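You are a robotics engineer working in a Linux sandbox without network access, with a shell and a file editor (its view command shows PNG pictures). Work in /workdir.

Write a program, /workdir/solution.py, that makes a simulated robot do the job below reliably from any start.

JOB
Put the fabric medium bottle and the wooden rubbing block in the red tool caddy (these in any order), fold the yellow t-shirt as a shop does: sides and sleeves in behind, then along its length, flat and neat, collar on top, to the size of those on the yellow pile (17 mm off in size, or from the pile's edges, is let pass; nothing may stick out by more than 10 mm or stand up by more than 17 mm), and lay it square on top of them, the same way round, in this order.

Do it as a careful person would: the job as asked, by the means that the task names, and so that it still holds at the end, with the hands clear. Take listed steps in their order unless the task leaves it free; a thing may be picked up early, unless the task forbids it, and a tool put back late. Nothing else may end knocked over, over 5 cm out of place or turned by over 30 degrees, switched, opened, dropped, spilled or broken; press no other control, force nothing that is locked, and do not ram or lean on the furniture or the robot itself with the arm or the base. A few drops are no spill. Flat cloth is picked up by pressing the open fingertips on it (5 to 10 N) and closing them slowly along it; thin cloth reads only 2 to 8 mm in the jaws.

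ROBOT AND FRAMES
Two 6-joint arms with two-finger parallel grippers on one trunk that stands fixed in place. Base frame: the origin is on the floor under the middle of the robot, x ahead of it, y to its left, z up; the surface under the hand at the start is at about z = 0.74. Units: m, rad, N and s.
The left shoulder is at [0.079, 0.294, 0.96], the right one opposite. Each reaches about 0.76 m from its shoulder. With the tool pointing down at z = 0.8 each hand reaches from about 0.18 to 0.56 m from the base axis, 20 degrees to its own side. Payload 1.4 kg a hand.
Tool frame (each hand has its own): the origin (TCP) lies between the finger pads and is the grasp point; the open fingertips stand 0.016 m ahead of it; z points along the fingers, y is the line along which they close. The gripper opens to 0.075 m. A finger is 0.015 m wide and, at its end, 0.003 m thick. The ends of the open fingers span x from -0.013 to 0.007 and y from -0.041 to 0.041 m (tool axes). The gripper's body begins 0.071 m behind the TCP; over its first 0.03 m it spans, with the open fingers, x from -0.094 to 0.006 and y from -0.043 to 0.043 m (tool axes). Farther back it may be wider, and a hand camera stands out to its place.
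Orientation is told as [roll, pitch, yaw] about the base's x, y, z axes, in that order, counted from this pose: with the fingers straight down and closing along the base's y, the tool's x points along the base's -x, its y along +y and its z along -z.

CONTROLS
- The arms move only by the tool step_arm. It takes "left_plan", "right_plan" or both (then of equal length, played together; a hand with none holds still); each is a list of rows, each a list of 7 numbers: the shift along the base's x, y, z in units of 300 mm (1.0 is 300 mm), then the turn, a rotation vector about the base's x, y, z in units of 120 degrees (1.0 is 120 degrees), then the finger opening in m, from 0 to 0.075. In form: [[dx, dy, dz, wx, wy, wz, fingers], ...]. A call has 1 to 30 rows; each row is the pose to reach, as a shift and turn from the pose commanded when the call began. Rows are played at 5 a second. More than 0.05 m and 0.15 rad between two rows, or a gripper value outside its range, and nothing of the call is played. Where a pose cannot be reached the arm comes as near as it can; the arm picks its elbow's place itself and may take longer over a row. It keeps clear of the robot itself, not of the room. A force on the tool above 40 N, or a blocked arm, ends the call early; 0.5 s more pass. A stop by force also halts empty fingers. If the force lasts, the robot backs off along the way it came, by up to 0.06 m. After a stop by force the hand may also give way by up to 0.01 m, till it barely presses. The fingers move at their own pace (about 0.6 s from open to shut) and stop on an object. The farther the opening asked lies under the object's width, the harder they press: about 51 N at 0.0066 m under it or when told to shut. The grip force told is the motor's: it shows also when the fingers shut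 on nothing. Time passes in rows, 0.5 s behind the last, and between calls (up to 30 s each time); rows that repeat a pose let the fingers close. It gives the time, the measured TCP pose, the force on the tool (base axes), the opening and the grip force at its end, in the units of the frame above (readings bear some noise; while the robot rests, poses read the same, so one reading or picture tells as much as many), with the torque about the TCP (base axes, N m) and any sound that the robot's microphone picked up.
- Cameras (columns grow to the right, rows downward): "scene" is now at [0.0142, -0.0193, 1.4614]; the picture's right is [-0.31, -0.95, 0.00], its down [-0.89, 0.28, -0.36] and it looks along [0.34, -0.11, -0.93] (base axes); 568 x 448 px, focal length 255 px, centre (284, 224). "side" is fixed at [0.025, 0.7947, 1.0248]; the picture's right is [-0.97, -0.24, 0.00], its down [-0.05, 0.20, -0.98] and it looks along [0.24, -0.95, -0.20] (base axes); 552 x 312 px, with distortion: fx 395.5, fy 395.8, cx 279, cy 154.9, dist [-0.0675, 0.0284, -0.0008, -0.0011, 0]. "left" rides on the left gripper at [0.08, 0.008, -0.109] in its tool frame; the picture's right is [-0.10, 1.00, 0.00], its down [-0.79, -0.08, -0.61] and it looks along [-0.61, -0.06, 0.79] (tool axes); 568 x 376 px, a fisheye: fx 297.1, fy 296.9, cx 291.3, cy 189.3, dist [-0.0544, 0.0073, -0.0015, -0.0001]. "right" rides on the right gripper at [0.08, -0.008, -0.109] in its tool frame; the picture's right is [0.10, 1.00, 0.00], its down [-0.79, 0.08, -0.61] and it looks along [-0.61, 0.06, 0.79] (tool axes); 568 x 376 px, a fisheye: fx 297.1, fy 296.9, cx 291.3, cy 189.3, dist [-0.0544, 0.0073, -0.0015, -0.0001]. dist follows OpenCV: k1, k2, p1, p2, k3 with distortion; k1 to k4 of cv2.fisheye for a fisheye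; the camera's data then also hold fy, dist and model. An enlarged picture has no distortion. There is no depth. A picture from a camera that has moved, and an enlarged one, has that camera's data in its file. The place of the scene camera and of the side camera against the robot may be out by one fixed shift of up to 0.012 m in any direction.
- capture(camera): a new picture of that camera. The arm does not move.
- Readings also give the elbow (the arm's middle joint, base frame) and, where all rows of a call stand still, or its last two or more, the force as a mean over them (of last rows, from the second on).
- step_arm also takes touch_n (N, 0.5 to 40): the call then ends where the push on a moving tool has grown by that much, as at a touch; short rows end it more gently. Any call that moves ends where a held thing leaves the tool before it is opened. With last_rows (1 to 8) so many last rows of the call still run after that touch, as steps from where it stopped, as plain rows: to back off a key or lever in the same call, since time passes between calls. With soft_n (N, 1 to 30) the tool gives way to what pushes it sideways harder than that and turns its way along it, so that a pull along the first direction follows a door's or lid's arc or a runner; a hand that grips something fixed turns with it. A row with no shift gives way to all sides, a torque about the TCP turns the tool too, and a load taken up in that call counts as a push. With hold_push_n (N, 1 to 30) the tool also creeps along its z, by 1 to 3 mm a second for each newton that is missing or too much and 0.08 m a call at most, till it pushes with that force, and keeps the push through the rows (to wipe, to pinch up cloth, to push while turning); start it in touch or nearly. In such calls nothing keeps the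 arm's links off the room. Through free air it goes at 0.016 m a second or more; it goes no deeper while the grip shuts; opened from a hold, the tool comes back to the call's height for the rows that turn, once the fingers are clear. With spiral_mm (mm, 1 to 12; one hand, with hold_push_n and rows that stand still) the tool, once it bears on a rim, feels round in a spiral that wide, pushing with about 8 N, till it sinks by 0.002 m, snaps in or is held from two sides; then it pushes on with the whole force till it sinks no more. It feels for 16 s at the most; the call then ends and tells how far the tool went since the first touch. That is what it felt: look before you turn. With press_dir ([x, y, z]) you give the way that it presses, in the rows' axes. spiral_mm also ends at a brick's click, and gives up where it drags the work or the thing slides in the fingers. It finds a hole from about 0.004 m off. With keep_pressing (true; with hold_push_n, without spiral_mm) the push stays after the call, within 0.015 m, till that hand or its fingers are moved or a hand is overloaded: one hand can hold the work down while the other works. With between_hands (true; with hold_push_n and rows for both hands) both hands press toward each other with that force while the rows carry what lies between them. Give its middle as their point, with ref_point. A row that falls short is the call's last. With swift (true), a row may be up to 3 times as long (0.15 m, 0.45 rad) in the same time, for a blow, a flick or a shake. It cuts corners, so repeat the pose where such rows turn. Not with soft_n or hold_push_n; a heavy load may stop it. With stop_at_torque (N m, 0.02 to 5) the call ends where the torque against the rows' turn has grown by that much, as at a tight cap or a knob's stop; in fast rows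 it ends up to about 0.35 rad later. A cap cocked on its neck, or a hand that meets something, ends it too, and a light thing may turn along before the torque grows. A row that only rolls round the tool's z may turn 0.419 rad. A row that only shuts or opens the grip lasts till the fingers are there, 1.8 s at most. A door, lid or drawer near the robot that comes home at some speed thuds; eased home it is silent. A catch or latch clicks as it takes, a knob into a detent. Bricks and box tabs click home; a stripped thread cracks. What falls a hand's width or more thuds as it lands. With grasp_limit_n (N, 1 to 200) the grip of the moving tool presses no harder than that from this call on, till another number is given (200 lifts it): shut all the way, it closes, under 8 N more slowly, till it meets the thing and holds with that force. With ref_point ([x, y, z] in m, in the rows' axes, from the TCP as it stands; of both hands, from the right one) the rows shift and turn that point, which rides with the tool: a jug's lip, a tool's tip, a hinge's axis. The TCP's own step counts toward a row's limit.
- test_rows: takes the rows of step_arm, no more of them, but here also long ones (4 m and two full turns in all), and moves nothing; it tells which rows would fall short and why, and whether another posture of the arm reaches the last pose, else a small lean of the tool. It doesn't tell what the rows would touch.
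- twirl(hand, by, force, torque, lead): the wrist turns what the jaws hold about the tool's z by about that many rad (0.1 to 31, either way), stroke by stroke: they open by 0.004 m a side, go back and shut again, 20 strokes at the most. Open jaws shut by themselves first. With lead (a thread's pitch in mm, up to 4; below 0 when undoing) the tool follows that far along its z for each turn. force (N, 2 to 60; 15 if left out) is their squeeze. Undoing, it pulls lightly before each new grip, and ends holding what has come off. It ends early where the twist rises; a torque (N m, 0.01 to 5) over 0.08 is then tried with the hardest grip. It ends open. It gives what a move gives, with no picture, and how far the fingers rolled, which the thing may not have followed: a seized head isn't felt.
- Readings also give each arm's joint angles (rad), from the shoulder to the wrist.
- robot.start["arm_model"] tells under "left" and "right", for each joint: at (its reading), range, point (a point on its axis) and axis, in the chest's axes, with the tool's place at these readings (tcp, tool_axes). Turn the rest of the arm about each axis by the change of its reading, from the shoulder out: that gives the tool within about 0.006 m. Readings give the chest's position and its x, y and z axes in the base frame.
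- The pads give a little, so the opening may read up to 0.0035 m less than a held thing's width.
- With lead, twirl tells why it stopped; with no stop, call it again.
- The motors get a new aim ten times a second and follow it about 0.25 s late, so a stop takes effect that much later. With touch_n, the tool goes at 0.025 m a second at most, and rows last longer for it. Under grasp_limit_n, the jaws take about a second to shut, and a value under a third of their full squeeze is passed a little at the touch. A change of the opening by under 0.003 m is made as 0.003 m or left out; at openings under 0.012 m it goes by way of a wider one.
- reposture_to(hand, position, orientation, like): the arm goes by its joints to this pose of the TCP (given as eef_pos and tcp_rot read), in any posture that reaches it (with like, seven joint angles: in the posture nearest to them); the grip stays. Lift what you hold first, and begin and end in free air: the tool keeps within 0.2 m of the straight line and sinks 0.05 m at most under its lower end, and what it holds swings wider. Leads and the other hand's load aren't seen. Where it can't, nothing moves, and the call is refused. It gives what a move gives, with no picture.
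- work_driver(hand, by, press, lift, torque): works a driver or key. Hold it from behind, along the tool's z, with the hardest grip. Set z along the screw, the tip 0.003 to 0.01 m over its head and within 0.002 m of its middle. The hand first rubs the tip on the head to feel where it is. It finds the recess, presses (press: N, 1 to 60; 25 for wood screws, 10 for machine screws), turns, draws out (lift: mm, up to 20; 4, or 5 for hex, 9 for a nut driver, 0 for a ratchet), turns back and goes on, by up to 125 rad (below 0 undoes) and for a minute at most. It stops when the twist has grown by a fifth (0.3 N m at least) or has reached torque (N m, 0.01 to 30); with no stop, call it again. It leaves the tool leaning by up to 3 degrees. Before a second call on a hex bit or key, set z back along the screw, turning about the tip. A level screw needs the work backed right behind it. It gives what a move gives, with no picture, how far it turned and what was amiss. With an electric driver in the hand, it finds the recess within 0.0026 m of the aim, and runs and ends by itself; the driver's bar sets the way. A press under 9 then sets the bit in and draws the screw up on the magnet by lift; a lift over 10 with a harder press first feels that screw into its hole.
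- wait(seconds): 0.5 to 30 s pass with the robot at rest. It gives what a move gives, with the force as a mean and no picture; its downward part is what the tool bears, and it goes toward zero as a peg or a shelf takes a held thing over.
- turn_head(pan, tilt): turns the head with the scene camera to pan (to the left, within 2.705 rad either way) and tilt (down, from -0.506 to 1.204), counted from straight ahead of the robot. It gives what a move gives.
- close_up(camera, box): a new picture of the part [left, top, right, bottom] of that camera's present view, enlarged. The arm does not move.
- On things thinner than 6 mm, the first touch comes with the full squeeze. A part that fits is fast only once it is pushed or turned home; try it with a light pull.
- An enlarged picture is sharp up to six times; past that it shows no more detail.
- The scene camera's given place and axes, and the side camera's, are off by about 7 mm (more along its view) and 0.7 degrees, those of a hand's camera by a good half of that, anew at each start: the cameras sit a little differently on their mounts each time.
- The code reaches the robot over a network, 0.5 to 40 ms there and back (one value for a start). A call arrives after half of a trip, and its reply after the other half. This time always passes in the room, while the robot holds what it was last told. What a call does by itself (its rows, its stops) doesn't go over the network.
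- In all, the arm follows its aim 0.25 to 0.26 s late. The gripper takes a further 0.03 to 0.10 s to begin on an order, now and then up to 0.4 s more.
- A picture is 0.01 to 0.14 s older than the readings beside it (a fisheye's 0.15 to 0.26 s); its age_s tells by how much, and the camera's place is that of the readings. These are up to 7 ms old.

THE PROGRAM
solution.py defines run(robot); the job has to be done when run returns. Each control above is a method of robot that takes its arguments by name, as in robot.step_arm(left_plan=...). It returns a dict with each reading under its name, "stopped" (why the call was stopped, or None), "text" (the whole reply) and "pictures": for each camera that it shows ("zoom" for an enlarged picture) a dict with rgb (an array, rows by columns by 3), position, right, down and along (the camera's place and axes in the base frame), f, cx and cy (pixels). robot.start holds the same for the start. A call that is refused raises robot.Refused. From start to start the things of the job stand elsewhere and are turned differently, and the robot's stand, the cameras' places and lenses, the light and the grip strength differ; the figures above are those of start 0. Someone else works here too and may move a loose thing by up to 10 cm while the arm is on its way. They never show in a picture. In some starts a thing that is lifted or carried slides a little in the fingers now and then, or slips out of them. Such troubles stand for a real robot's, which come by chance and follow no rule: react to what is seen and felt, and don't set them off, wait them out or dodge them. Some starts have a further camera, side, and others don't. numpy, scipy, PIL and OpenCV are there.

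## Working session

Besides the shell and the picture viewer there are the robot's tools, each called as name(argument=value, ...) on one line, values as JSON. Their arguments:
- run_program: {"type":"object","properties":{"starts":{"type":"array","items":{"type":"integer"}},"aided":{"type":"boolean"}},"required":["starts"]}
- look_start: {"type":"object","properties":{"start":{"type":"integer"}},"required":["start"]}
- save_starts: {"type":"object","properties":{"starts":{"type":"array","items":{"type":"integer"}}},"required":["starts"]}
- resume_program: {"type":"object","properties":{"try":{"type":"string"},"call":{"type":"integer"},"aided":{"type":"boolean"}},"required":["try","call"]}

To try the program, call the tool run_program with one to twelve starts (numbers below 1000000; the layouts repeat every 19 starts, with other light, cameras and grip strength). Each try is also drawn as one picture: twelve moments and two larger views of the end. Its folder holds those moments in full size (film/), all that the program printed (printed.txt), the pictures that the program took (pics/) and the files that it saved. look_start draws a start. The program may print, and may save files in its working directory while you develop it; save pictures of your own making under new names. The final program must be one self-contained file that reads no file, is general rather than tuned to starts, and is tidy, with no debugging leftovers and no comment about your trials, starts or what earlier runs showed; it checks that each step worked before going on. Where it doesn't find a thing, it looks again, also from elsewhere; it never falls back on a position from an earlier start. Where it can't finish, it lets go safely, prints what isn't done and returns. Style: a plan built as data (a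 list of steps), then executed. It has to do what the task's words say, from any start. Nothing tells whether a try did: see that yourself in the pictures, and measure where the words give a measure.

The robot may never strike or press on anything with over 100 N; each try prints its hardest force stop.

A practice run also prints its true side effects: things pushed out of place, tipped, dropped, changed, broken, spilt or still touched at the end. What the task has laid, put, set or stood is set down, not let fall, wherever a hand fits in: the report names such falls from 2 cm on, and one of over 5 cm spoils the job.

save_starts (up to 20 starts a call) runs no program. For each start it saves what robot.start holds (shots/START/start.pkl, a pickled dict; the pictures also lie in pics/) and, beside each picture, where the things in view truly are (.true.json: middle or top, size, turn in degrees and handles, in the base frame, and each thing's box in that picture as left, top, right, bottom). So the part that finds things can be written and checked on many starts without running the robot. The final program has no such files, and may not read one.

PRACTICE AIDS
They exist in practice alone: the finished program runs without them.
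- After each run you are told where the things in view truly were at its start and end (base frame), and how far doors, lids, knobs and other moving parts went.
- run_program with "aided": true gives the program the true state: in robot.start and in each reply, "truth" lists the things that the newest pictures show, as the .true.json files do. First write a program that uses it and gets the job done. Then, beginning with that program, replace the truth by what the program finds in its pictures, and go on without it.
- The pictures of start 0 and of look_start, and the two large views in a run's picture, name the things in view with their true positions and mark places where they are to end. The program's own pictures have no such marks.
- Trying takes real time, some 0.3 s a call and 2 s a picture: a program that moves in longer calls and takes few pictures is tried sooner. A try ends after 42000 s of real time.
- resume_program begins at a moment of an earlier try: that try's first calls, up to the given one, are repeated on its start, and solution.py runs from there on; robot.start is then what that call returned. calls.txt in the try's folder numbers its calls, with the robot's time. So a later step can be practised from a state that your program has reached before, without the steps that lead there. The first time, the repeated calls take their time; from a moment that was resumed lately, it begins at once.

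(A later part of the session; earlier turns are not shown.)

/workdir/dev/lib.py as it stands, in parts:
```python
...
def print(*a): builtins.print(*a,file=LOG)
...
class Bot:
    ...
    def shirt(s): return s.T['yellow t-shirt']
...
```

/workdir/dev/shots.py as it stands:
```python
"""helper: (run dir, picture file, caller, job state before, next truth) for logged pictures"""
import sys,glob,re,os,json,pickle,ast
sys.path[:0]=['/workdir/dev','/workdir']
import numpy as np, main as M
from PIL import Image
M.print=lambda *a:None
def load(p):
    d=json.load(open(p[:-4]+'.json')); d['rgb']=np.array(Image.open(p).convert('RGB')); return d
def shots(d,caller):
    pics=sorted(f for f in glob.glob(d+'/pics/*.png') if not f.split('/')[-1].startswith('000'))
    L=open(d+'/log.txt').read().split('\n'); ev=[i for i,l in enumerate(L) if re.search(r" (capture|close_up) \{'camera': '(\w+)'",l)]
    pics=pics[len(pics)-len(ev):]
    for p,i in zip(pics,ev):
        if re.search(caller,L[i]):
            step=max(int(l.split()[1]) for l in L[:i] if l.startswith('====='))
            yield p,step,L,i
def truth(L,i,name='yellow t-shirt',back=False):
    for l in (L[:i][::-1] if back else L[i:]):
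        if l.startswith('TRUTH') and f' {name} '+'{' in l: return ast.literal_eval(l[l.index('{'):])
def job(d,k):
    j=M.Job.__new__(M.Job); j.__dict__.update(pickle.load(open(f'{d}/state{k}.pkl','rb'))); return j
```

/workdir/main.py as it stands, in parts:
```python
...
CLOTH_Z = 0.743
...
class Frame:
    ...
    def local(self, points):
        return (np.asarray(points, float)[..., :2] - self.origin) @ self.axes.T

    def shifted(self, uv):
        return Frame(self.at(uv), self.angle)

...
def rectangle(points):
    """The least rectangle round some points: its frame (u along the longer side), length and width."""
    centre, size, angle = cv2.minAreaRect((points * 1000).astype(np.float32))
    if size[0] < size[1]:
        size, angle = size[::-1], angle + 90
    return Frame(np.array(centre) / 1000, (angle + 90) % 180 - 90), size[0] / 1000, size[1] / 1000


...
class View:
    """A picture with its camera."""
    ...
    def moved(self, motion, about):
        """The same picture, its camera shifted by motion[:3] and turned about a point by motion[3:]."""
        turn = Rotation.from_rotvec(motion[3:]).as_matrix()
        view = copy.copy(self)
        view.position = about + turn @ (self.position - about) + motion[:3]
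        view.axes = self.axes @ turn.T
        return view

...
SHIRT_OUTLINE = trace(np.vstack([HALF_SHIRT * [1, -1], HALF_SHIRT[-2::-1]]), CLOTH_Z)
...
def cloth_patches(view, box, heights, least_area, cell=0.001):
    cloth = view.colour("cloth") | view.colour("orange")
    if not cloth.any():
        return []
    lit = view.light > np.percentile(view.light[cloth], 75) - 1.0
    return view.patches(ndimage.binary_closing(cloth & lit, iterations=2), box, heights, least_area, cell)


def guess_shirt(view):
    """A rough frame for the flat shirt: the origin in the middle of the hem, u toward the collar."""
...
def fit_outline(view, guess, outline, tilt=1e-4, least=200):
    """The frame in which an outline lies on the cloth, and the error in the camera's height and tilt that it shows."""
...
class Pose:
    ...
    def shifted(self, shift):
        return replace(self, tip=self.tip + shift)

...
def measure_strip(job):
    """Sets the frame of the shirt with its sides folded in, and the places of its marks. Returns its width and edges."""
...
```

View /workdir/dev/t.png

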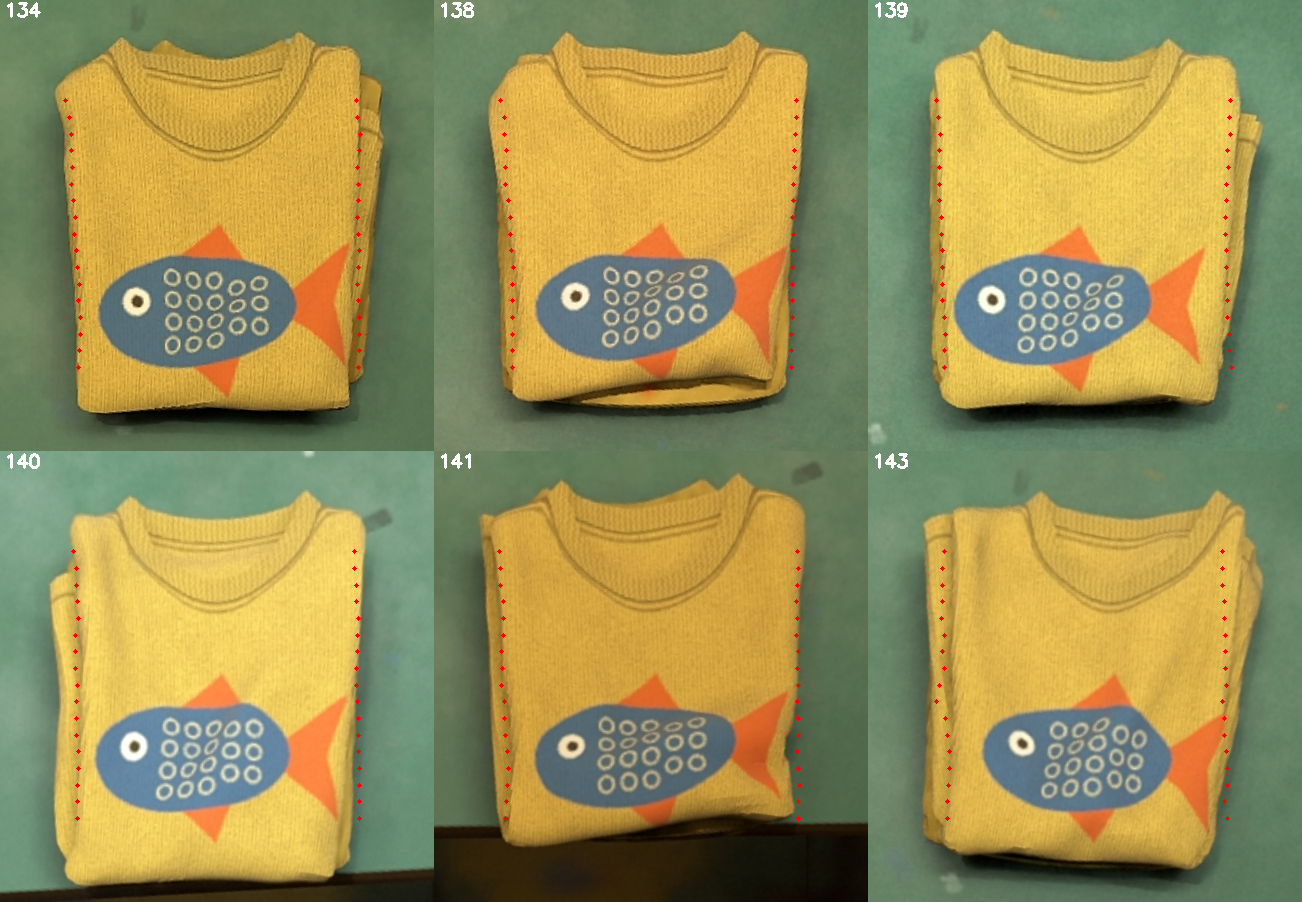

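```bash
cd /workdir/dev; for r in 038 039 040 041 042 043 044; do echo "== $r"; grep -h -A3 -E "^ZIGZAGS" src_$r/f_fold.py | tr -d ' \n' | sed 's/\[(-0.0[0-9]*,0.3[0-9]*)\]\*4+//g'; echo; grep -h -E "^HEM_POINT|^HEM_RANGE" src_$r/f_fold.py | cut -d= -f2 | tr '\n' ' '; echo; done; cat > un4.py <<'E'
"""un4.py RUN... : widths of the strip, from the scene picture"""
from shots import *
from main import *
import main as M
from builtins import print
import types
M.print=lambda *a:None
np.set_printoptions(precision=0,suppress=True,linewidth=220)
for run in sys.argv[1:]:
  W=[]
  for d in sorted(glob.glob(f'/workdir/runs/{run}_start*')):
    s=d.split('start')[1]; P=sorted(f for f in glob.glob(d+'/pics/*.png') if '/000_' not in f and 'side' not in f)
    num=lambda p:int(os.path.basename(p)[:3]); kind=lambda p:os.path.basename(p)[4:-4]
    try:
        v0=View(load(P[0])); g=guess_shirt(v0); err=fit_outline(View(load(P[1])),g,SHIRT_OUTLINE,tilt=.02)[1]
        V=lambda p:(lambda v:v.moved(err,v.position))(View(load(p)))
        k=next(i for i in range(8,len(P)-2) if [kind(p) for p in P[i:i+3]]==['zoom','left','right'] and num(P[i+2])==num(P[i+1])+1)
        vs=V(P[k]); pts=cloth_patches(vs,(.2,.9,-.3,.05),[CLOTH_Z+.0044],.045)[0]
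        fr=rectangle(pts)[0]; job=types.SimpleNamespace(shirt=fr.shifted((.225,0)),look=lambda box:vs)
        w,_=measure_strip(job); u,v=job.shirt.local(pts).T
        w=np.array([np.ptp(v[abs(u-x)<.002]) for x in(-.42,-.33,-.22,-.12,-.07,-.04)])*1000; W.append(np.r_[w,job.marks[:,1]*1000])
        print(run,s.rjust(3),'L%2d'%(int(s)%19),w,'collar,print v',job.marks[:,1]*1000,'x %.3f a %.1f'%(job.shirt.origin[0],job.shirt.angle))
    except Exception as e: print(run,s,'failed',repr(e)[:60])
  print(run,'mean',np.mean(W,0),'sd',np.std(W,0))
E
python3 un4.py 039 040 041 042 043 044
```

```text
== 038

 np.array([(0.028, 0.098), (0.392, 0.098), (0.13, 0.135)])  (0.26, 0.303), -5.0, -0.03 
== 039
ZIGZAGS={"left":[(0.025,0.316),(0.158,0.236),(0.243,0.172),(0.204,0.172),(0.1,0.055),(0.06,0.026),(RIDGE,0.012)],"right":[(0.041,0.322),(0.174,0.242),(0.267,0.178),(0.228,0.178),(0.106,0.058),(0.06,0.026),(RIDGE,0.012)]}
 np.array([(0.028, 0.091), (0.392, 0.098), (0.13, 0.135)])  (0.26, 0.303), -5.0, -0.03 
== 040
ZIGZAGS={"left":[(0.019,0.311),(0.15,0.231),(0.233,0.166),(0.194,0.166),(0.096,0.053),(0.06,0.026),(RIDGE,0.012)],"right":[(0.033,0.318),(0.166,0.238),(0.263,0.174),(0.224,0.174),(0.103,0.056),(0.06,0.026),(RIDGE,0.012)]}
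 np.array([(0.028, 0.086), (0.392, 0.095), (0.13, 0.135)])  (0.26, 0.303), -5.0, -0.03 
== 041
ZIGZAGS={"left":[(-0.115,0.35)]*4+[(-0.04,0.311),(0.088,0.231),(0.207,0.138),(0.168,0.138),(0.083,0.045),(0.055,0.024),(RIDGE,0.012)],"right":[(0.029,0.316),(0.162,0.236),(0.26,0.172),(0.221,0.172),(0.1,0.055),(0.06,0.026),(RIDGE,0.012)]}
 np.array([(0.028, 0.078), (0.392, 0.095), (0.13, 0.135)])  (0.26, 0.303), -2.8, -0.044 
== 042
ZIGZAGS={"left":[(-0.008,0.311),(0.122,0.231),(0.221,0.153),(0.182,0.153),(0.09,0.049),(0.058,0.025),(RIDGE,0.012)],"right":[(0.031,0.317),(0.164,0.237),(0.262,0.173),(0.223,0.173),(0.102,0.056),(0.06,0.026),(RIDGE,0.012)]}
 np.array([(0.028, 0.083), (0.392, 0.095), (0.13, 0.135)])  (0.26, 0.303), -4.0, -0.036 
== 043
ZIGZAGS={"left":[(-0.008,0.311),(0.122,0.231),(0.221,0.153),(0.182,0.153),(0.09,0.049),(0.058,0.025),(RIDGE,0.012)],"right":[(0.031,0.317),(0.164,0.237),(0.262,0.173),(0.223,0.173),(0.102,0.056),(0.06,0.026),(RIDGE,0.012)]}
 np.array([(0.028, 0.083), (0.392, 0.095), (0.13, 0.135)])  (0.26, 0.303), -4.0, -0.036 
== 044
ZIGZAGS={"left":[(0.014,0.311),(0.144,0.231),(0.231,0.163),(0.192,0.163),(0.095,0.052),(0.06,0.026),(RIDGE,0.012)],"right":[(0.033,0.318),(0.166,0.238),(0.263,0.174),(0.224,0.174),(0.103,0.056),(0.06,0.026),(RIDGE,0.012)]}
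 np.array([(0.028, 0.085), (0.392, 0.095), (0.13, 0.135)])  (0.26, 0.303), -4.8, -0.032 
039  47 L 9 [186. 182. 181. 176. 174. 176.] collar,print v [-0.  9.] x 0.743 a -7.9
039  52 L14 [178. 171. 173. 174. 176. 176.] collar,print v [-9.  7.] x 0.698 a -6.1
039  55 L17 [186. 191. 202. 201. 205. 202.] collar,print v [ 8. 24.] x 0.686 a -6.1
039  57 L 0 [179. 189. 190. 183. 181. 182.] collar,print v [-2. 20.] x 0.686 a -5.1
039  59 L 2 [175. 175. 181. 179. 181. 183.] collar,print v [-14.   2.] x 0.702 a -6.6
039  61 L 4 [175. 181. 181. 177. 177. 178.] collar,print v [0. 9.] x 0.755 a -4.8
039 mean [180. 182. 185. 182. 182. 183.  -3.  12.] sd [ 4.  7.  9.  9. 11.  9.  7.  8.]
040  49 L11 [166. 175. 176. 178. 184. 184.] collar,print v [-3. 13.] x 0.693 a -5.8
040  60 L 3 [162. 180. 182. 184. 186. 191.] collar,print v [4. 9.] x 0.702 a -5.7
040  66 L 9 [203. 194. 194. 190. 193. 195.] collar,print v [18. 30.] x 0.752 a -4.0
040  74 L17 [160. 166. 172. 182. 184. 189.] collar,print v [-2. 11.] x 0.686 a -5.9
040 78 failed StopIteration()
040  80 L 4 [187. 183. 176. 178. 179. 183.] collar,print v [-5. 15.] x 0.748 a -4.4
040 mean [176. 179. 180. 182. 185. 188.   2.  15.] sd [17.  9.  8.  4.  5.  4.  8.  7.]
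041  49 L11 [146. 156. 160. 165. 169. 169.] collar,print v [-15.   6.] x 0.687 a -6.2
041  60 L 3 [152. 158. 160. 165. 171. 175.] collar,print v [ 8. 17.] x 0.699 a -7.3
041  66 L 9 [152. 158. 162. 165. 166. 172.] collar,print v [-1. 10.] x 0.764 a -3.8
041  74 L17 [142. 146. 158. 169. 175. 176.] collar,print v [-9.  7.] x 0.696 a -3.6
041 78 failed StopIteration()
041  80 L 4 [150. 157. 164. 167. 173. 169.] collar,print v [-2. 17.] x 0.755 a -4.1
041 mean [148. 155. 161. 166. 171. 172.  -4.  12.] sd [4. 4. 2. 2. 3. 3. 8. 5.]
042  32 L13 [193. 180. 172. 173. 174. 176.] collar,print v [ 7. 17.] x 0.741 a -6.3
042  34 L15 [146. 161. 172. 170. 171. 169.] collar,print v [-11.  13.] x 0.697 a -7.4
042  37 L18 [159. 166. 167. 169. 174. 171.] collar,print v [-15.   9.] x 0.707 a -3.9
042  60 L 3 [161. 167. 168. 170. 170. 173.] collar,print v [ 7. 17.] x 0.698 a -7.4
042  66 L 9 [167. 166. 167. 164. 173. 175.] collar,print v [7. 9.] x 0.757 a -6.4
042  78 L 2 [160. 165. 169. 173. 173. 173.] collar,print v [-10.  12.] x 0.694 a -6.5
042 mean [165. 168. 169. 170. 172. 173.  -3.  13.] sd [14.  6.  2.  3.  1.  2. 10.  3.]
043 109 L14 [152. 159. 163. 176. 167. 171.] collar,print v [-21.  -2.] x 0.701 a -6.5
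043 114 L 0 [148. 161. 166. 170. 167. 167.] collar,print v [-6. 11.] x 0.694 a -6.5
043 116 L 2 [156. 163. 170. 171. 173. 176.] collar,print v [-2. 13.] x 0.689 a -6.8
043 118 L 4 [158. 160. 165. 166. 166. 168.] collar,print v [-1. 11.] x 0.748 a -5.3
043 126 L12 [159. 162. 168. 165. 173. 179.] collar,print v [-4. 15.] x 0.691 a -4.6
043 131 failed IndexError('list index out of range')
043 mean [154. 161. 166. 170. 169. 172.  -7.  10.] sd [4. 1. 2. 4. 3. 4. 7. 6.]
044 134 L 1 [167. 166. 167. 170. 173. 175.] collar,print v [ 3. 13.] x 0.695 a -7.5
044 138 L 5 [158. 162. 168. 169. 173. 177.] collar,print v [-3. 11.] x 0.694 a -7.3
044 139 L 6 [164. 170. 172. 170. 173. 176.] collar,print v [ 4. 21.] x 0.694 a -6.3
044 140 L 7 [171. 170. 169. 167. 167. 168.] collar,print v [ 1. 15.] x 0.717 a -6.5
044 141 L 8 [168. 174. 176. 178. 176. 179.] collar,print v [ 2. 13.] x 0.710 a -8.2
044 143 L10 [177. 173. 170. 172. 169. 167.] collar,print v [-22.   5.] x 0.704 a -5.8
044 mean [168. 169. 170. 171. 172. 174.  -3.  13.] sd [6. 4. 3. 3. 3. 4. 9. 5.]
```

```bash
cd /workdir/dev; for r in 039 040 041; do echo "=== $r"; sed -n '/^# The strip tapers/,/^def locate_shirt/p;/^HEM_POINT/,/^def locate_shirt/p' src_$r/f_fold.py | uniq | grep -v "^#" | grep -v -E "^HEM_END|^def|^$"; done; diff <(sed -n '/^def fold_sides/,/strip")/p' src_040/f_fold.py) <(sed -n '/^def fold_sides/,/strip")/p' src_044/f_fold.py); diff <(sed -n '1,/^def locate_shirt/p' src_040/f_fold.py | sed -n '1,75p') <(sed -n '1,75p' src_044/f_fold.py); python3 an98.py 040; python3 an98.py 042
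```

```text
=== 039
HEM_POINT, SHOULDER_POINT, SIDE_POINT = np.array([(0.028, 0.091), (0.392, 0.098), (0.13, 0.135)])
HEM_RANGE, STRIP_ANGLE, STRIP_Y = (0.26, 0.303), -5.0, -0.03
TAUT = 0.012
ZIGZAGS = {"left": [(-0.06, 0.355)] * 4 + [(0.025, 0.316), (0.158, 0.236), (0.243, 0.172),
                                           (0.204, 0.172), (0.1, 0.055), (0.06, 0.026), (RIDGE, 0.012)],
           "right": [(-0.044, 0.361)] * 4 + [(0.041, 0.322), (0.174, 0.242), (0.267, 0.178),
                                             (0.228, 0.178), (0.106, 0.058), (0.06, 0.026), (RIDGE, 0.012)]}
TRAILING = {"left": -30, "right": 0}
=== 040
HEM_POINT, SHOULDER_POINT, SIDE_POINT = np.array([(0.028, 0.086), (0.392, 0.095), (0.13, 0.135)])
HEM_RANGE, STRIP_ANGLE, STRIP_Y = (0.26, 0.303), -5.0, -0.03
TAUT = 0.012
ZIGZAGS = {"left": [(-0.066, 0.35)] * 4 + [(0.019, 0.311), (0.15, 0.231), (0.233, 0.166),
                                            (0.194, 0.166), (0.096, 0.053), (0.06, 0.026), (RIDGE, 0.012)],
           "right": [(-0.052, 0.357)] * 4 + [(0.033, 0.318), (0.166, 0.238), (0.263, 0.174),
                                             (0.224, 0.174), (0.103, 0.056), (0.06, 0.026), (RIDGE, 0.012)]}
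DROOP, DROOP_FROM = 0.12, 0.62
TRAILING = {"left": -30, "right": 0}
=== 041
HEM_POINT, SHOULDER_POINT, SIDE_POINT = np.array([(0.028, 0.078), (0.392, 0.095), (0.13, 0.135)])
HEM_RANGE, STRIP_ANGLE, STRIP_Y = (0.26, 0.303), -2.8, -0.044
TAUT, RETRY_INWARD = 0.012, 0.006
ZIGZAGS = {"left": [(-0.115, 0.35)] * 4 + [(-0.04, 0.311), (0.088, 0.231), (0.207, 0.138),
                                            (0.168, 0.138), (0.083, 0.045), (0.055, 0.024), (RIDGE, 0.012)],
           "right": [(-0.056, 0.355)] * 4 + [(0.029, 0.316), (0.162, 0.236), (0.26, 0.172),
                                             (0.221, 0.172), (0.1, 0.055), (0.06, 0.026), (RIDGE, 0.012)]}
DROOP, DROOP_FROM = 0.12, 0.66
TRAILING = {"left": -30, "right": 0}
6a7,8
>     span, start = np.linalg.norm(line) + TAUT, crease.shifted((HEM_POINT[0] - TAUT / 2, 0))
>     shortenings = span - np.sqrt(span ** 2 - np.square(np.subtract(*ZIGZAGS.values())).sum(1))
8c10
<     for hand, u in (("left", -TAUT / 2), ("right", np.linalg.norm(line) + TAUT / 2)):
---
>     for hand, places in (("left", shortenings), ("right", np.full_like(shortenings, span))):
9a12,13
>         lift = DROOP * max(start.origin[0] + places[0] - DROOP_FROM, 0.0)
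>         lift -= EDGE_DIP * (hand == "left" and crease.origin[0] < job.table_edge + 0.013)
11,13c15,16
<         droop = DROOP * max(crease.origin[0] + HEM_POINT[0] + u - DROOP_FROM, 0.0)
<         ways[hand] += [Pose(raised(crease.at((HEM_POINT[0] + u, -aside)), CLOTH_Z + height + droop * (height > 0.1)), lean, 0.0)
<                        for aside, height in ZIGZAGS[hand]]
---
>         ways[hand] += [Pose(raised(start.at((u, -aside)), CLOTH_Z + height + lift * (height > 0.1)), lean, 0.0)
>                        for u, (aside, height) in zip(places, ZIGZAGS[hand])]
32c32
< def pinch(job, places, outline, least=BOTH_PLIES, along=np.zeros(3), skew=1.0):
---
> def pinch(job, places, outline, least=BOTH_PLIES, along=np.zeros(3), skew=1.0, inward=np.zeros(2)):
36a37
>     A hand that gets too little tries again, opened wider and shifted by `inward`.
60c61
<         poses = {hand: pose.opened(pose.opening + 0.005) for hand, pose in poses.items()
---
>         poses = {hand: pose.opened(pose.opening + 0.005).shifted(raised(inward, 0.0)) for hand, pose in poses.items()
74d74
< 
040_49  L11 hem 168 sh 187 own [ 25. -14.  63. -46.] nk  -4 | Lturn z 160 dy 214 | R x 619 z 168 dy 241 [-10.  30.   0.] span 363  folded 179 187 slv  58 -49 done 156 195 slv  52 -52
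040_60  L3 hem 176 sh 189 own [ 54. -30.  59. -43.] nk  -3 | Lturn z 163 dy 212 | R x 623 z 172 dy 240 [-7. 32.  0.] span 375  folded 173 192 slv  54 -43 done 169 205 slv  52 -39
040_66  L9 hem 203 sh 198 own [ 37. -69.  31. -47.] nk  10 | Lturn z 164 dy 207 | R x 677 z 180 dy 236 [-9. 41.  0.] span 371  folded 178 197 slv  29 -46 done 171 222 slv  25 -44
040_74  L17 hem 160 sh 192 own [ 18. -10.  59. -47.] nk  -7 | Lturn z 165 dy 211 | R x 624 z 177 dy 241 [-10.  29.   0.] span 367  folded 174 194 slv  54 -46 done 169 204 slv  54 -42
040_80  L4 hem 185 sh 176 own [ 41. -40.  67. -46.] nk   1 | Lturn z 164 dy 212 | R x 685 z 177 dy 242 [-10.  44.   0.] span 385  folded 174 184 slv  60 -49 done 174 188 slv  61 -49
042_32  L13 hem 194 sh 173 own [ 31. -40.  63. -58.] nk   1 | Lturn z 154 dy 199 | R x 682 z 170 dy 240 [-11.  43.   0.] span 378  folded 166 183 slv  52 -58 done 162 199 slv  65 -41
042_34  L15 hem 145 sh 166 own [  3.  -2.  78. -48.] nk  -6 | Lturn z 152 dy 202 | R x 628 z 168 dy 239 [-11.  32.   0.] span 368  folded 178 182 slv  59 -51 done 164 197 slv  60 -48
042_37  L18 hem 161 sh 166 own [ 24. -11.  78. -51.] nk -13 | Lturn z 151 dy 205 | R x 635 z 168 dy 240 [-11.  33.   0.] span 373  folded 170 176 slv  75 -49 done 160 186 slv  75 -52
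042_60  L3 hem 159 sh 170 own [ 19.   1.  60. -74.] nk  -4 | Lturn z 152 dy 203 | R x 628 z 170 dy 239 [-8. 31.  0.] span 366  folded 161 183 slv  60 -66 done 157 201 slv  57 -68
042_66  L9 hem 169 sh 173 own [ 22.  -5.  73. -58.] nk   0 | Lturn z 154 dy 200 | R x 684 z 174 dy 231 [-9. 42.  1.] span 376  folded 172 171 slv  74 -54 done 169 175 slv  72 -54
042_78  L2 hem 157 sh 171 own [ 11.  -3.  77. -51.] nk  -8 | Lturn z 152 dy 200 | R x 640 z 172 dy 238 [-8. 33.  1.] span 364  folded 162 178 slv  69 -51 done 154 196 slv  63 -53
```

```bash
cd /workdir/dev; for f in a_head b_view c_find d_arms e_job; do diff src_040/$f.py src_041/$f.py | cut -c1-200; done; diff <(sed -n '/^def locate_shirt/,/^def fold_sides/p' src_040/f_fold.py) <(sed -n '/^def locate_shirt/,/^def fold_sides/p' src_044/f_fold.py); for r in 040_start60 040_start74 041_start60 042_start60; do echo $r; diff <(grep -v '^$' ../runs/$r/main_used.py) <(cat src_${r%%_*}/*.py | grep -v '^$') | wc -l;  sed -n '/===== 4/,/===== 6/p' ../runs/$r/log.txt | grep -E " R p=" | cut -c1-170 | tail -11; done
```

```text
22c22
< def pinch_and_draw(job, point, in_reach, beyond=0.0):
---
> def pinch_and_draw(job, point, part, in_reach, beyond=0.0):
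25,26c25,26
<     shirt, outline = locate_shirt(job, job.shirt, SHIRT_OUTLINE)
<     pinch(job, {"left": (shirt.at(point), shirt.angle, 0)}, outline)
---
>     shirt, outline = locate_shirt(job, job.shirt, part)
>     pinch(job, {"left": (shirt.at(point), shirt.angle, 0)}, outline, inward=RETRY_INWARD * shirt.axes[0])
43c43
<         pinch_and_draw(job, SIDE_POINT, hem_in_reach, beyond=0.015)
---
>         pinch_and_draw(job, SIDE_POINT, SHIRT_OUTLINE, hem_in_reach, beyond=0.015)
45c45
<     pinch_and_draw(job, HEM_POINT, shoulder_in_reach)
---
>     pinch_and_draw(job, HEM_POINT, HEM_END, shoulder_in_reach)
48c48
<         pinch_and_draw(job, HEM_POINT, shoulder_in_reach)
---
>         pinch_and_draw(job, HEM_POINT, HEM_END, shoulder_in_reach)
52,53c52,53
<     job.shirt, outline = locate_shirt(job, job.shirt, SHIRT_OUTLINE[SHIRT_OUTLINE[:, 0] > 0.24])
<     pinch(job, {"right": (job.shirt.at(SHOULDER_POINT), job.shirt.angle, 25)}, outline)
---
>     job.shirt, outline = locate_shirt(job, job.shirt, COLLAR_END)
>     pinch(job, {"right": (job.shirt.at(SHOULDER_POINT), job.shirt.angle, 25)}, outline, inward=-RETRY_INWARD * job.shirt.axes[0])
040_start60
0
#83 t=87.4 rt=1111 move<approach n=2 R p=[ 0.5704 -0.102   0.7886] e=[-3 -4  1] lean=[-2 24 -1] F=[-0.2, -0.5, 3.2] w=0.045 g=0.1
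#84 t=88.4 rt=1142 press_on<pinch n=2 R p=[ 0.5687 -0.1006  0.7577] e=[-5 -2  0] lean=[-1 23 -1] F=[-0.2, 0.5, 3.0] w=0.045 g=0.1
#85 t=89.5 rt=1180 touch_down<press_on n=3 R p=[ 0.5705 -0.1003  0.7504] e=[-3 -2  6] lean=[-1 24 -1] F=[-2.5, -0.9, 4.8] w=0.045 g=0.0
#86 t=90.6 rt=1220 touch_down<press_on n=3 R p=[ 0.5714 -0.1008  0.7472] e=[-2 -3  6] lean=[-1 24 -2] F=[-8.3, -3.7, 9.7] w=0.045 g=0.0
#87 t=96.1 rt=1389 grip<pinch n=1 R p=[ 0.5751 -0.1012  0.7473] e=[ 2 -3  6] lean=[-1 25 -2] F=[1.5, 0.5, 8.1] w=0.0059 g=6.7
#89 t=102.7 rt=1558 move<carry_cloth n=22 R p=[ 0.6575 -0.0139  1.0933] e=[ -4  -1 -11] lean=[ 0 70 22] F=[11.6, 6.2, 3.4] w=0.0037 g=55.3
#91 t=110.6 rt=1714 move<carry_cloth n=25 R p=[ 0.6228 -0.3284  0.9149] e=[-12  -2  -7] lean=[-7 32  0] F=[6.6, 0.3, 2.2] w=0.0037 g=54.8
#93 t=117.6 rt=1833 move<carry_cloth n=25 R p=[ 0.6526 -0.0887  0.7555] e=[-3 -6  1] lean=[-6 37  8] F=[-11.2, -5.3, 3.7] w=0.0037 g=55.3
#94 t=118.3 rt=1851 settle<fold_sides n=1 R p=[ 0.6559 -0.0817  0.7567] e=[ 0 -3  2] lean=[-6 38  8] F=[-13.1, -6.3, 3.3] w=0.0037 g=55.2
#96 t=119.5 rt=1877 move<let_go n=3 R p=[ 0.6571 -0.068   0.7814] e=[ 0 -6 -4] lean=[-6 41 11] F=[0.3, -0.3, -3.4] w=0.0239 g=0.1
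#98 t=123.7 rt=1886 move<park n=17 R p=[ 0.4213 -0.4257  1.2858] e=[ 1 -6  6] lean=[-17  80   0] F=[-0.8, 0.6, -3.1] w=0.045 g=0.0
040_start74
0
#86 t=91.5 rt=1082 move<approach n=2 R p=[ 0.5748 -0.1254  0.7903] e=[-2 -1  1] lean=[-3 24 -1] F=[-0.1, 0.1, 2.8] w=0.045 g=0.1
#87 t=92.5 rt=1118 press_on<pinch n=2 R p=[ 0.574  -0.1264  0.7608] e=[-3 -2  1] lean=[-3 23 -1] F=[-0.8, 0.0, 2.9] w=0.045 g=0.1
#88 t=93.6 rt=1159 touch_down<press_on n=3 R p=[ 0.576  -0.1257  0.7529] e=[-1 -1  6] lean=[-3 24 -1] F=[-1.0, 0.2, 2.8] w=0.045 g=0.1
#89 t=94.8 rt=1200 touch_down<press_on n=3 R p=[ 0.5776 -0.1253  0.7491] e=[ 1 -1  6] lean=[-3 24 -1] F=[-6.2, -1.8, 11.1] w=0.045 g=0.1
#90 t=95.9 rt=1237 touch_down<press_on n=3 R p=[ 0.5781 -0.1253  0.7472] e=[ 1 -1  6] lean=[-3 24 -1] F=[1.1, 1.0, 8.5] w=0.045 g=0.1
#91 t=97.7 rt=1296 grip<pinch n=1 R p=[ 0.5804 -0.1248  0.7474] e=[3 0 6] lean=[-3 25 -1] F=[0.9, 1.0, 9.3] w=0.0036 g=50.0
#93 t=103.8 rt=1458 move<carry_cloth n=22 R p=[ 0.6518 -0.0121  1.0943] e=[ -6   1 -10] lean=[-3 65 14] F=[-9.9, -5.3, -2.5] w=0.0034 g=49.8
#95 t=111.2 rt=1624 move<carry_cloth n=26 R p=[ 0.6241 -0.3262  0.9197] e=[-7  0 -2] lean=[-10  29   0] F=[-6.6, 1.0, 2.0] w=0.0034 g=50.6
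#97 t=116.8 rt=1739 move<carry_cloth n=22 R p=[ 0.6468 -0.0851  0.7569] e=[-5 -3  2] lean=[-9 31  5] F=[-9.1, -3.3, 3.8] w=0.0034 g=50.2
#99 t=118.0 rt=1762 move<let_go n=3 R p=[ 0.652  -0.072   0.7819] e=[-1 -6 -3] lean=[-10  34   7] F=[11.5, 5.2, -2.2] w=0.0236 g=0.2
#101 t=122.2 rt=1772 move<park n=17 R p=[ 0.4209 -0.4243  1.2841] e=[ 1 -4  4] lean=[-16  80   0] F=[-0.9, 1.4, -4.7] w=0.0445 g=0.0
041_start60
0
#83 t=84.9 rt=493 move<approach n=2 R p=[ 0.5698 -0.102   0.7868] e=[-4 -5 -3] lean=[-4 24 -1] F=[-9.2, -4.7, 0.7] w=0.045 g=0.0
#84 t=85.8 rt=514 press_on<pinch n=2 R p=[ 0.5702 -0.1     0.7578] e=[-4 -3 -2] lean=[-3 23 -2] F=[-9.5, -4.0, 2.7] w=0.045 g=0.1
#85 t=86.9 rt=547 touch_down<press_on n=3 R p=[ 0.573  -0.1002  0.7553] e=[-1 -3  6] lean=[-3 24 -2] F=[-5.0, -2.1, 9.8] w=0.045 g=0.3
#86 t=88.1 rt=577 touch_down<press_on n=3 R p=[ 0.574  -0.1007  0.7472] e=[ 0 -3  6] lean=[-3 24 -2] F=[-6.7, -2.4, 7.4] w=0.045 g=0.3
#87 t=93.6 rt=736 grip<pinch n=1 R p=[ 0.5774 -0.1001  0.7473] e=[ 3 -3  6] lean=[-3 25 -2] F=[0.3, 0.9, 8.7] w=0.005 g=5.9
#89 t=100.5 rt=897 move<carry_cloth n=24 R p=[ 0.6595 -0.007   1.0916] e=[-3  1 -6] lean=[-2 72 17] F=[-2.9, -0.8, -0.5] w=0.0034 g=55.0
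#91 t=107.9 rt=1060 move<carry_cloth n=29 R p=[ 0.6424 -0.3236  0.9139] e=[-4  0 -1] lean=[-9 34  0] F=[-14.2, 1.2, -4.1] w=0.0034 g=54.7
#93 t=112.8 rt=1166 move<carry_cloth n=19 R p=[ 0.6555 -0.0887  0.7562] e=[-3 -7  1] lean=[-8 38  7] F=[1.3, 0.9, 5.1] w=0.0034 g=54.5
#94 t=113.5 rt=1185 settle<fold_sides n=1 R p=[ 0.6591 -0.0812  0.7568] e=[ 0 -5  2] lean=[-8 38  8] F=[-12.8, -5.1, 4.8] w=0.0034 g=54.5
#96 t=114.7 rt=1210 move<let_go n=3 R p=[ 0.6629 -0.0632  0.7829] e=[ 3 -3 -2] lean=[-8 41 11] F=[11.4, 5.0, -2.8] w=0.0242 g=0.0
#98 t=118.8 rt=1226 move<park n=17 R p=[ 0.4235 -0.4272  1.2851] e=[ 3 -7  5] lean=[-17  81   0] F=[-1.0, 0.6, -3.3] w=0.0453 g=0.1
042_start60
0
#86 t=84.2 rt=817 move<approach n=15 R p=[ 0.5671 -0.1036  0.8093] e=[-4 -4 -1] lean=[-3 24 -1] F=[0.9, -0.2, 1.3] w=0.045 g=0.1
#89 t=85.2 rt=862 move<approach n=2 R p=[ 0.569  -0.1016  0.787 ] e=[-7 -5 -2] lean=[-3 23 -1] F=[-0.2, -1.1, 2.8] w=0.045 g=0.1
#90 t=86.1 rt=898 press_on<pinch n=2 R p=[ 0.57   -0.0977  0.7562] e=[-6 -1 -2] lean=[-2 23 -2] F=[-10.5, -4.7, 5.5] w=0.045 g=0.0
#91 t=87.2 rt=949 touch_down<press_on n=3 R p=[ 0.5711 -0.0978  0.7472] e=[-5 -1  6] lean=[-2 23 -2] F=[-10.5, -3.5, 8.8] w=0.045 g=0.1
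#92 t=92.7 rt=1202 grip<pinch n=1 R p=[ 0.575  -0.0972  0.7474] e=[-1 -1  6] lean=[-2 24 -2] F=[3.6, 1.1, 9.0] w=0.0047 g=7.1
#94 t=98.8 rt=1324 move<carry_cloth n=21 R p=[ 0.6523 -0.0086  1.0874] e=[ -5   1 -12] lean=[-1 70 16] F=[10.4, 7.2, 4.1] w=0.0034 g=54.8
#96 t=106.8 rt=1459 move<carry_cloth n=26 R p=[ 0.6279 -0.3269  0.9132] e=[-7 -2 -3] lean=[-8 31  0] F=[-11.9, 0.7, -3.0] w=0.0034 g=55.3
#98 t=112.3 rt=1555 move<carry_cloth n=21 R p=[ 0.6459 -0.0883  0.7553] e=[-6 -7  0] lean=[-7 35  7] F=[-2.3, 0.3, 3.8] w=0.0034 g=55.6
#99 t=113.1 rt=1575 settle<fold_sides n=1 R p=[ 0.6475 -0.0814  0.7554] e=[-5 -5  0] lean=[-7 36  8] F=[-3.9, -2.5, 3.2] w=0.0034 g=55.1
#101 t=114.3 rt=1602 move<let_go n=3 R p=[ 0.6508 -0.0647  0.7823] e=[-3 -4 -3] lean=[-8 38 11] F=[10.8, 4.9, -2.6] w=0.0242 g=0.1
#103 t=118.4 rt=1615 move<park n=17 R p=[ 0.4225 -0.4243  1.284 ] e=[ 2 -4  4] lean=[-17  80   0] F=[0.4, 0.6, -2.9] w=0.0453 g=0.1
```

```bash
cd /workdir/dev; cat an102.py; python3 an102.py 038 039 040 041 042 2>&1 | cut -c1-220
```

```text
from shots import *
from main import Frame,heading
from builtins import print
def parse(l):
    m=re.search(r'(L|R) p=\[(.*?)\] e=\[(.*?)\] lean=\[(.*?)\] F=\[(.*?)\] w=(\S+)',l)
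    f=lambda s:np.array([float(x) for x in s.replace(',',' ').split()])
    return dict(h=m[1],p=f(m[2]),e=f(m[3]),lean=f(m[4]),F=f(m[5]),w=float(m[6]))
def last(L,key):
    g=[parse(l) for l in L if key in l and ' p=' in l]
    return [x for x in g if x['h']=='L'][-1],[x for x in g if x['h']=='R'][-1]
print('run      hemW shW | stage: (crease-top angle, hem mean v shift, hem spread change)   | pinch1 du yawL yawR wL wR | pinch2 line-top yawL yawR wL wR | steer')
for d in sorted(sum([glob.glob('/workdir/runs/%s_*'%r) for r in sys.argv[1:]],[])):
    t=open(d+'/log.txt').read()
    g=lambda tag:(lambda m:eval(m[-1]) if m else None)(re.findall(r'TRUTH %s yellow t-shirt (.*)'%tag,t))
    S=g('strip')
    if not g('done'): continue
    def K(T):
        k=np.array(T['corners'])[:,:2]; k=k[np.argsort(k[:,0])]
        return k[:2][np.argsort(k[:2,1])],k[2:][np.argsort(k[2:,1])]
    n,f=K(S); mid=np.vstack([n,f]).mean(0); fs=Frame(mid,heading(f.mean(0)-n.mean(0)))
    v0=fs.local(np.array(S['own_corners']))[:2,1]; nk=fs.local(S['neck']); nka=heading(nk)
    line=d[14:].replace('start','').ljust(7)+' %3.0f %3.0f |'%(1e3*np.linalg.norm(n[1]-n[0]),1e3*np.linalg.norm(f[1]-f[0])); fr={}
    for tag in('folded','pushed','done'):
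        T=g(tag); n,f=K(T); F=fr[tag]=Frame(n.mean(0),heading(np.array(T['neck'][:2])-n.mean(0))-nka)
        v=F.local(np.array(T['own_corners']))[:2,1]-v0
        line+=' %s %5.1f %4.0f %4.0f'%(tag[0],heading(n[1]-n[0])-90-F.angle,1e3*v.mean(),1e3*(v[0]-v[1]))
    L6=t.split('===== 6')[1].split('===== 7')[0].split('\n'); L9=t.split('===== 9')[1].split('===== 10')[0].split('\n')
    for L,a in((L6,fs.angle),(L9,fr['pushed'].angle)):
        l,r=last(L,'grip<pinch')
        line+=' | %5.1f %3.0f %3.0f %3.1f %3.1f'%(heading(l['p']-r['p'])-90-a,l['lean'][0]+90-a,r['lean'][0]-90-a,l['w']*1e3,r['w']*1e3)
    line+=' | '+' '.join('%.1f'%float(l.split()[-1]) for l in L9 if l.startswith('LAY steer'))
    print(line)
run      hemW shW | stage: (crease-top angle, hem mean v shift, hem spread change)   | pinch1 du yawL yawR wL wR | pinch2 line-top yawL yawR wL wR | steer
038_12  201 172 | f   6.3   18   -4 p   3.4   17  -18 d   4.9   40   -2 |  -0.8  -6  -9 7.8 6.5 |   5.0  -5  -9 5.8 7.7 | -1.2 -2.3
038_17  193 185 | f   2.6  -10  -20 p   3.0  -10  -27 d -31.9  -65   12 |   1.2  -3  -6 7.2 5.4 |   0.0  -3  -4 8.6 7.4 | 0.0 0.0
038_40  164 190 | f   4.6   -8   -4 p   4.6   -7  -13 d   6.0    9    9 |   0.9  12  -4 3.6 7.6 |  12.7  28  -6 5.0 8.0 | 2.9 4.2
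038_9   187 178 | f   4.1   -8  -14 p   4.2  -10  -22 d   1.2   25   30 |  -1.0   1  -8 8.0 7.2 |  -1.7  -5  -9 7.4 6.2 | 0.4 0.2
039_47  183 171 | f   7.6   20   27 p   9.4   18   24 d   9.4   30   43 |  -0.6   8  -1 6.3 6.9 |  -1.1   6  -4 6.3 5.6 | 0.2 -0.0
039_52  178 167 | f   0.4    5    3 p   1.5    8   -9 d   3.8   -3    7 |  -2.2   6  -3 6.9 3.0 |  -0.3  20  -2 6.6 7.3 | -0.6 1.0
039_55  184 200 | f   2.8    6    2 p   4.3    7   -6 d   3.9   18   11 |  -0.3   6  -3 6.6 7.0 |   4.3   9   0 7.0 6.2 | 0.4 1.2
039_57  177 177 | f  10.9   16   12 p  11.0   15    8 d  10.5   54   18 |  -1.9   6  -3 4.8 6.1 |   5.2   7  -2 6.1 5.8 | 1.2 2.8
039_59  175 184 | f   5.5   15   14 p   4.6   13    6 d   2.8   28   31 |  -0.5   8  -2 4.7 7.1 |   1.9   7  -9 6.5 6.5 | -1.0 -1.2
039_61  176 175 | f   6.3   10   -1 p   7.7    8  -10 d   7.7   27    4 |  -0.4   5  -4 6.7 6.7 |   0.4  10  -0 5.9 5.0 | 0.0 5.4
040_49  168 187 | f   0.6  -20   -3 p   3.0  -23  -13 d  -3.2  -22   14 |  -4.4   6  -4 4.5 4.0 |  -3.1   6  -4 6.7 6.5 | -0.6 -1.4
040_60  177 190 | f   3.7   10  -13 p   4.8   10  -23 d   7.1   17    5 |  -6.7   5  -5 5.9 7.1 |  -0.1   3  -6 6.2 6.8 | 0.6 0.8
040_66  203 198 | f  -2.5   -4   17 p  -0.1   -1   15 d   4.6   34   43 |  -6.8  10  -5 4.8 6.1 |   2.8   6  -4 4.0 5.0 | 2.0 4.7
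040_74  160 193 | f  -1.1    6   23 p  -1.0    3   21 d   0.0    7   36 |  -3.8   6  -3 5.6 6.1 |   1.6   1  -8 5.2 8.3 | 3.9 6.0
040_80  185 176 | f   6.4   -6    8 p   7.7   -6    2 d   6.9   25   36 |  -5.2  13  -3 6.7 5.1 |   2.8   9  -1 5.1 6.2 | 2.9 3.9
041_49  143 168 | f  -1.5  -30    6 p  -3.7  -26    5 d   1.9  -25   23 |  -4.3   7  -6 6.3 6.5 |   0.9  -9 -22 5.0 6.5 | 2.1 3.7
041_66  153 168 | f   4.6    5   34 p   2.3    2   31 d   2.2   16   32 |  -6.1  11  -8 6.1 3.2 |  -3.6   7  -7 7.8 4.3 | 2.2 3.5
041_74  139 175 | f   2.9  -14    6 p   1.1  -14    3 d   1.5  -10   12 |  -9.2   4  -8 3.4 5.8 |   0.9   2 -11 7.4 7.9 | 4.9 6.0
041_80  147 169 | f  -3.3  -25   19 p  -2.5  -24   16 d   2.0  -11   37 |  -7.2  17  -8 6.9 3.9 |  -0.2   2 -12 5.1 5.7 | 4.7 6.0
042_32  194 173 | f  -7.6  -25   14 p  -6.8  -26    5 d  -5.4  -19   19 |  -6.2   7  -6 6.4 6.4 |  -2.0   1 -12 4.8 7.7 | 3.4 4.8
042_34  146 166 | f  -1.5  -23   17 p  -2.1  -21   12 d   0.7  -14   22 |  -4.1   9  -4 6.2 6.9 |   3.9  -3 -10 5.5 8.5 | 1.6 3.3
042_37  162 166 | f   1.9    6   27 p   2.4    7   15 d   4.6   19   35 |  -6.5   5  -8 7.4 4.7 |   0.9   3 -11 5.3 7.8 | 1.6 2.8
042_60  159 170 | f  -0.2   -6   18 p  -0.1   -6   13 d   3.2    8   30 |  -7.5   7  -6 7.4 4.0 |  -0.6   0 -14 5.3 8.4 | 2.6 4.4
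042_66  170 173 | f   7.2    6   32 p   6.5    4   29 d   4.7   29   39 |  -5.8   8  -5 3.7 6.6 |  -2.5   1 -12 4.3 6.1 | 2.1 2.5
042_78  157 171 | f   2.1   -2    9 p   0.6   -3    4 d  -2.2   -8   16 |  -5.9   9  -5 7.3 7.3 |   0.2  10 -10 6.5 8.0 | -0.2 0.2
```

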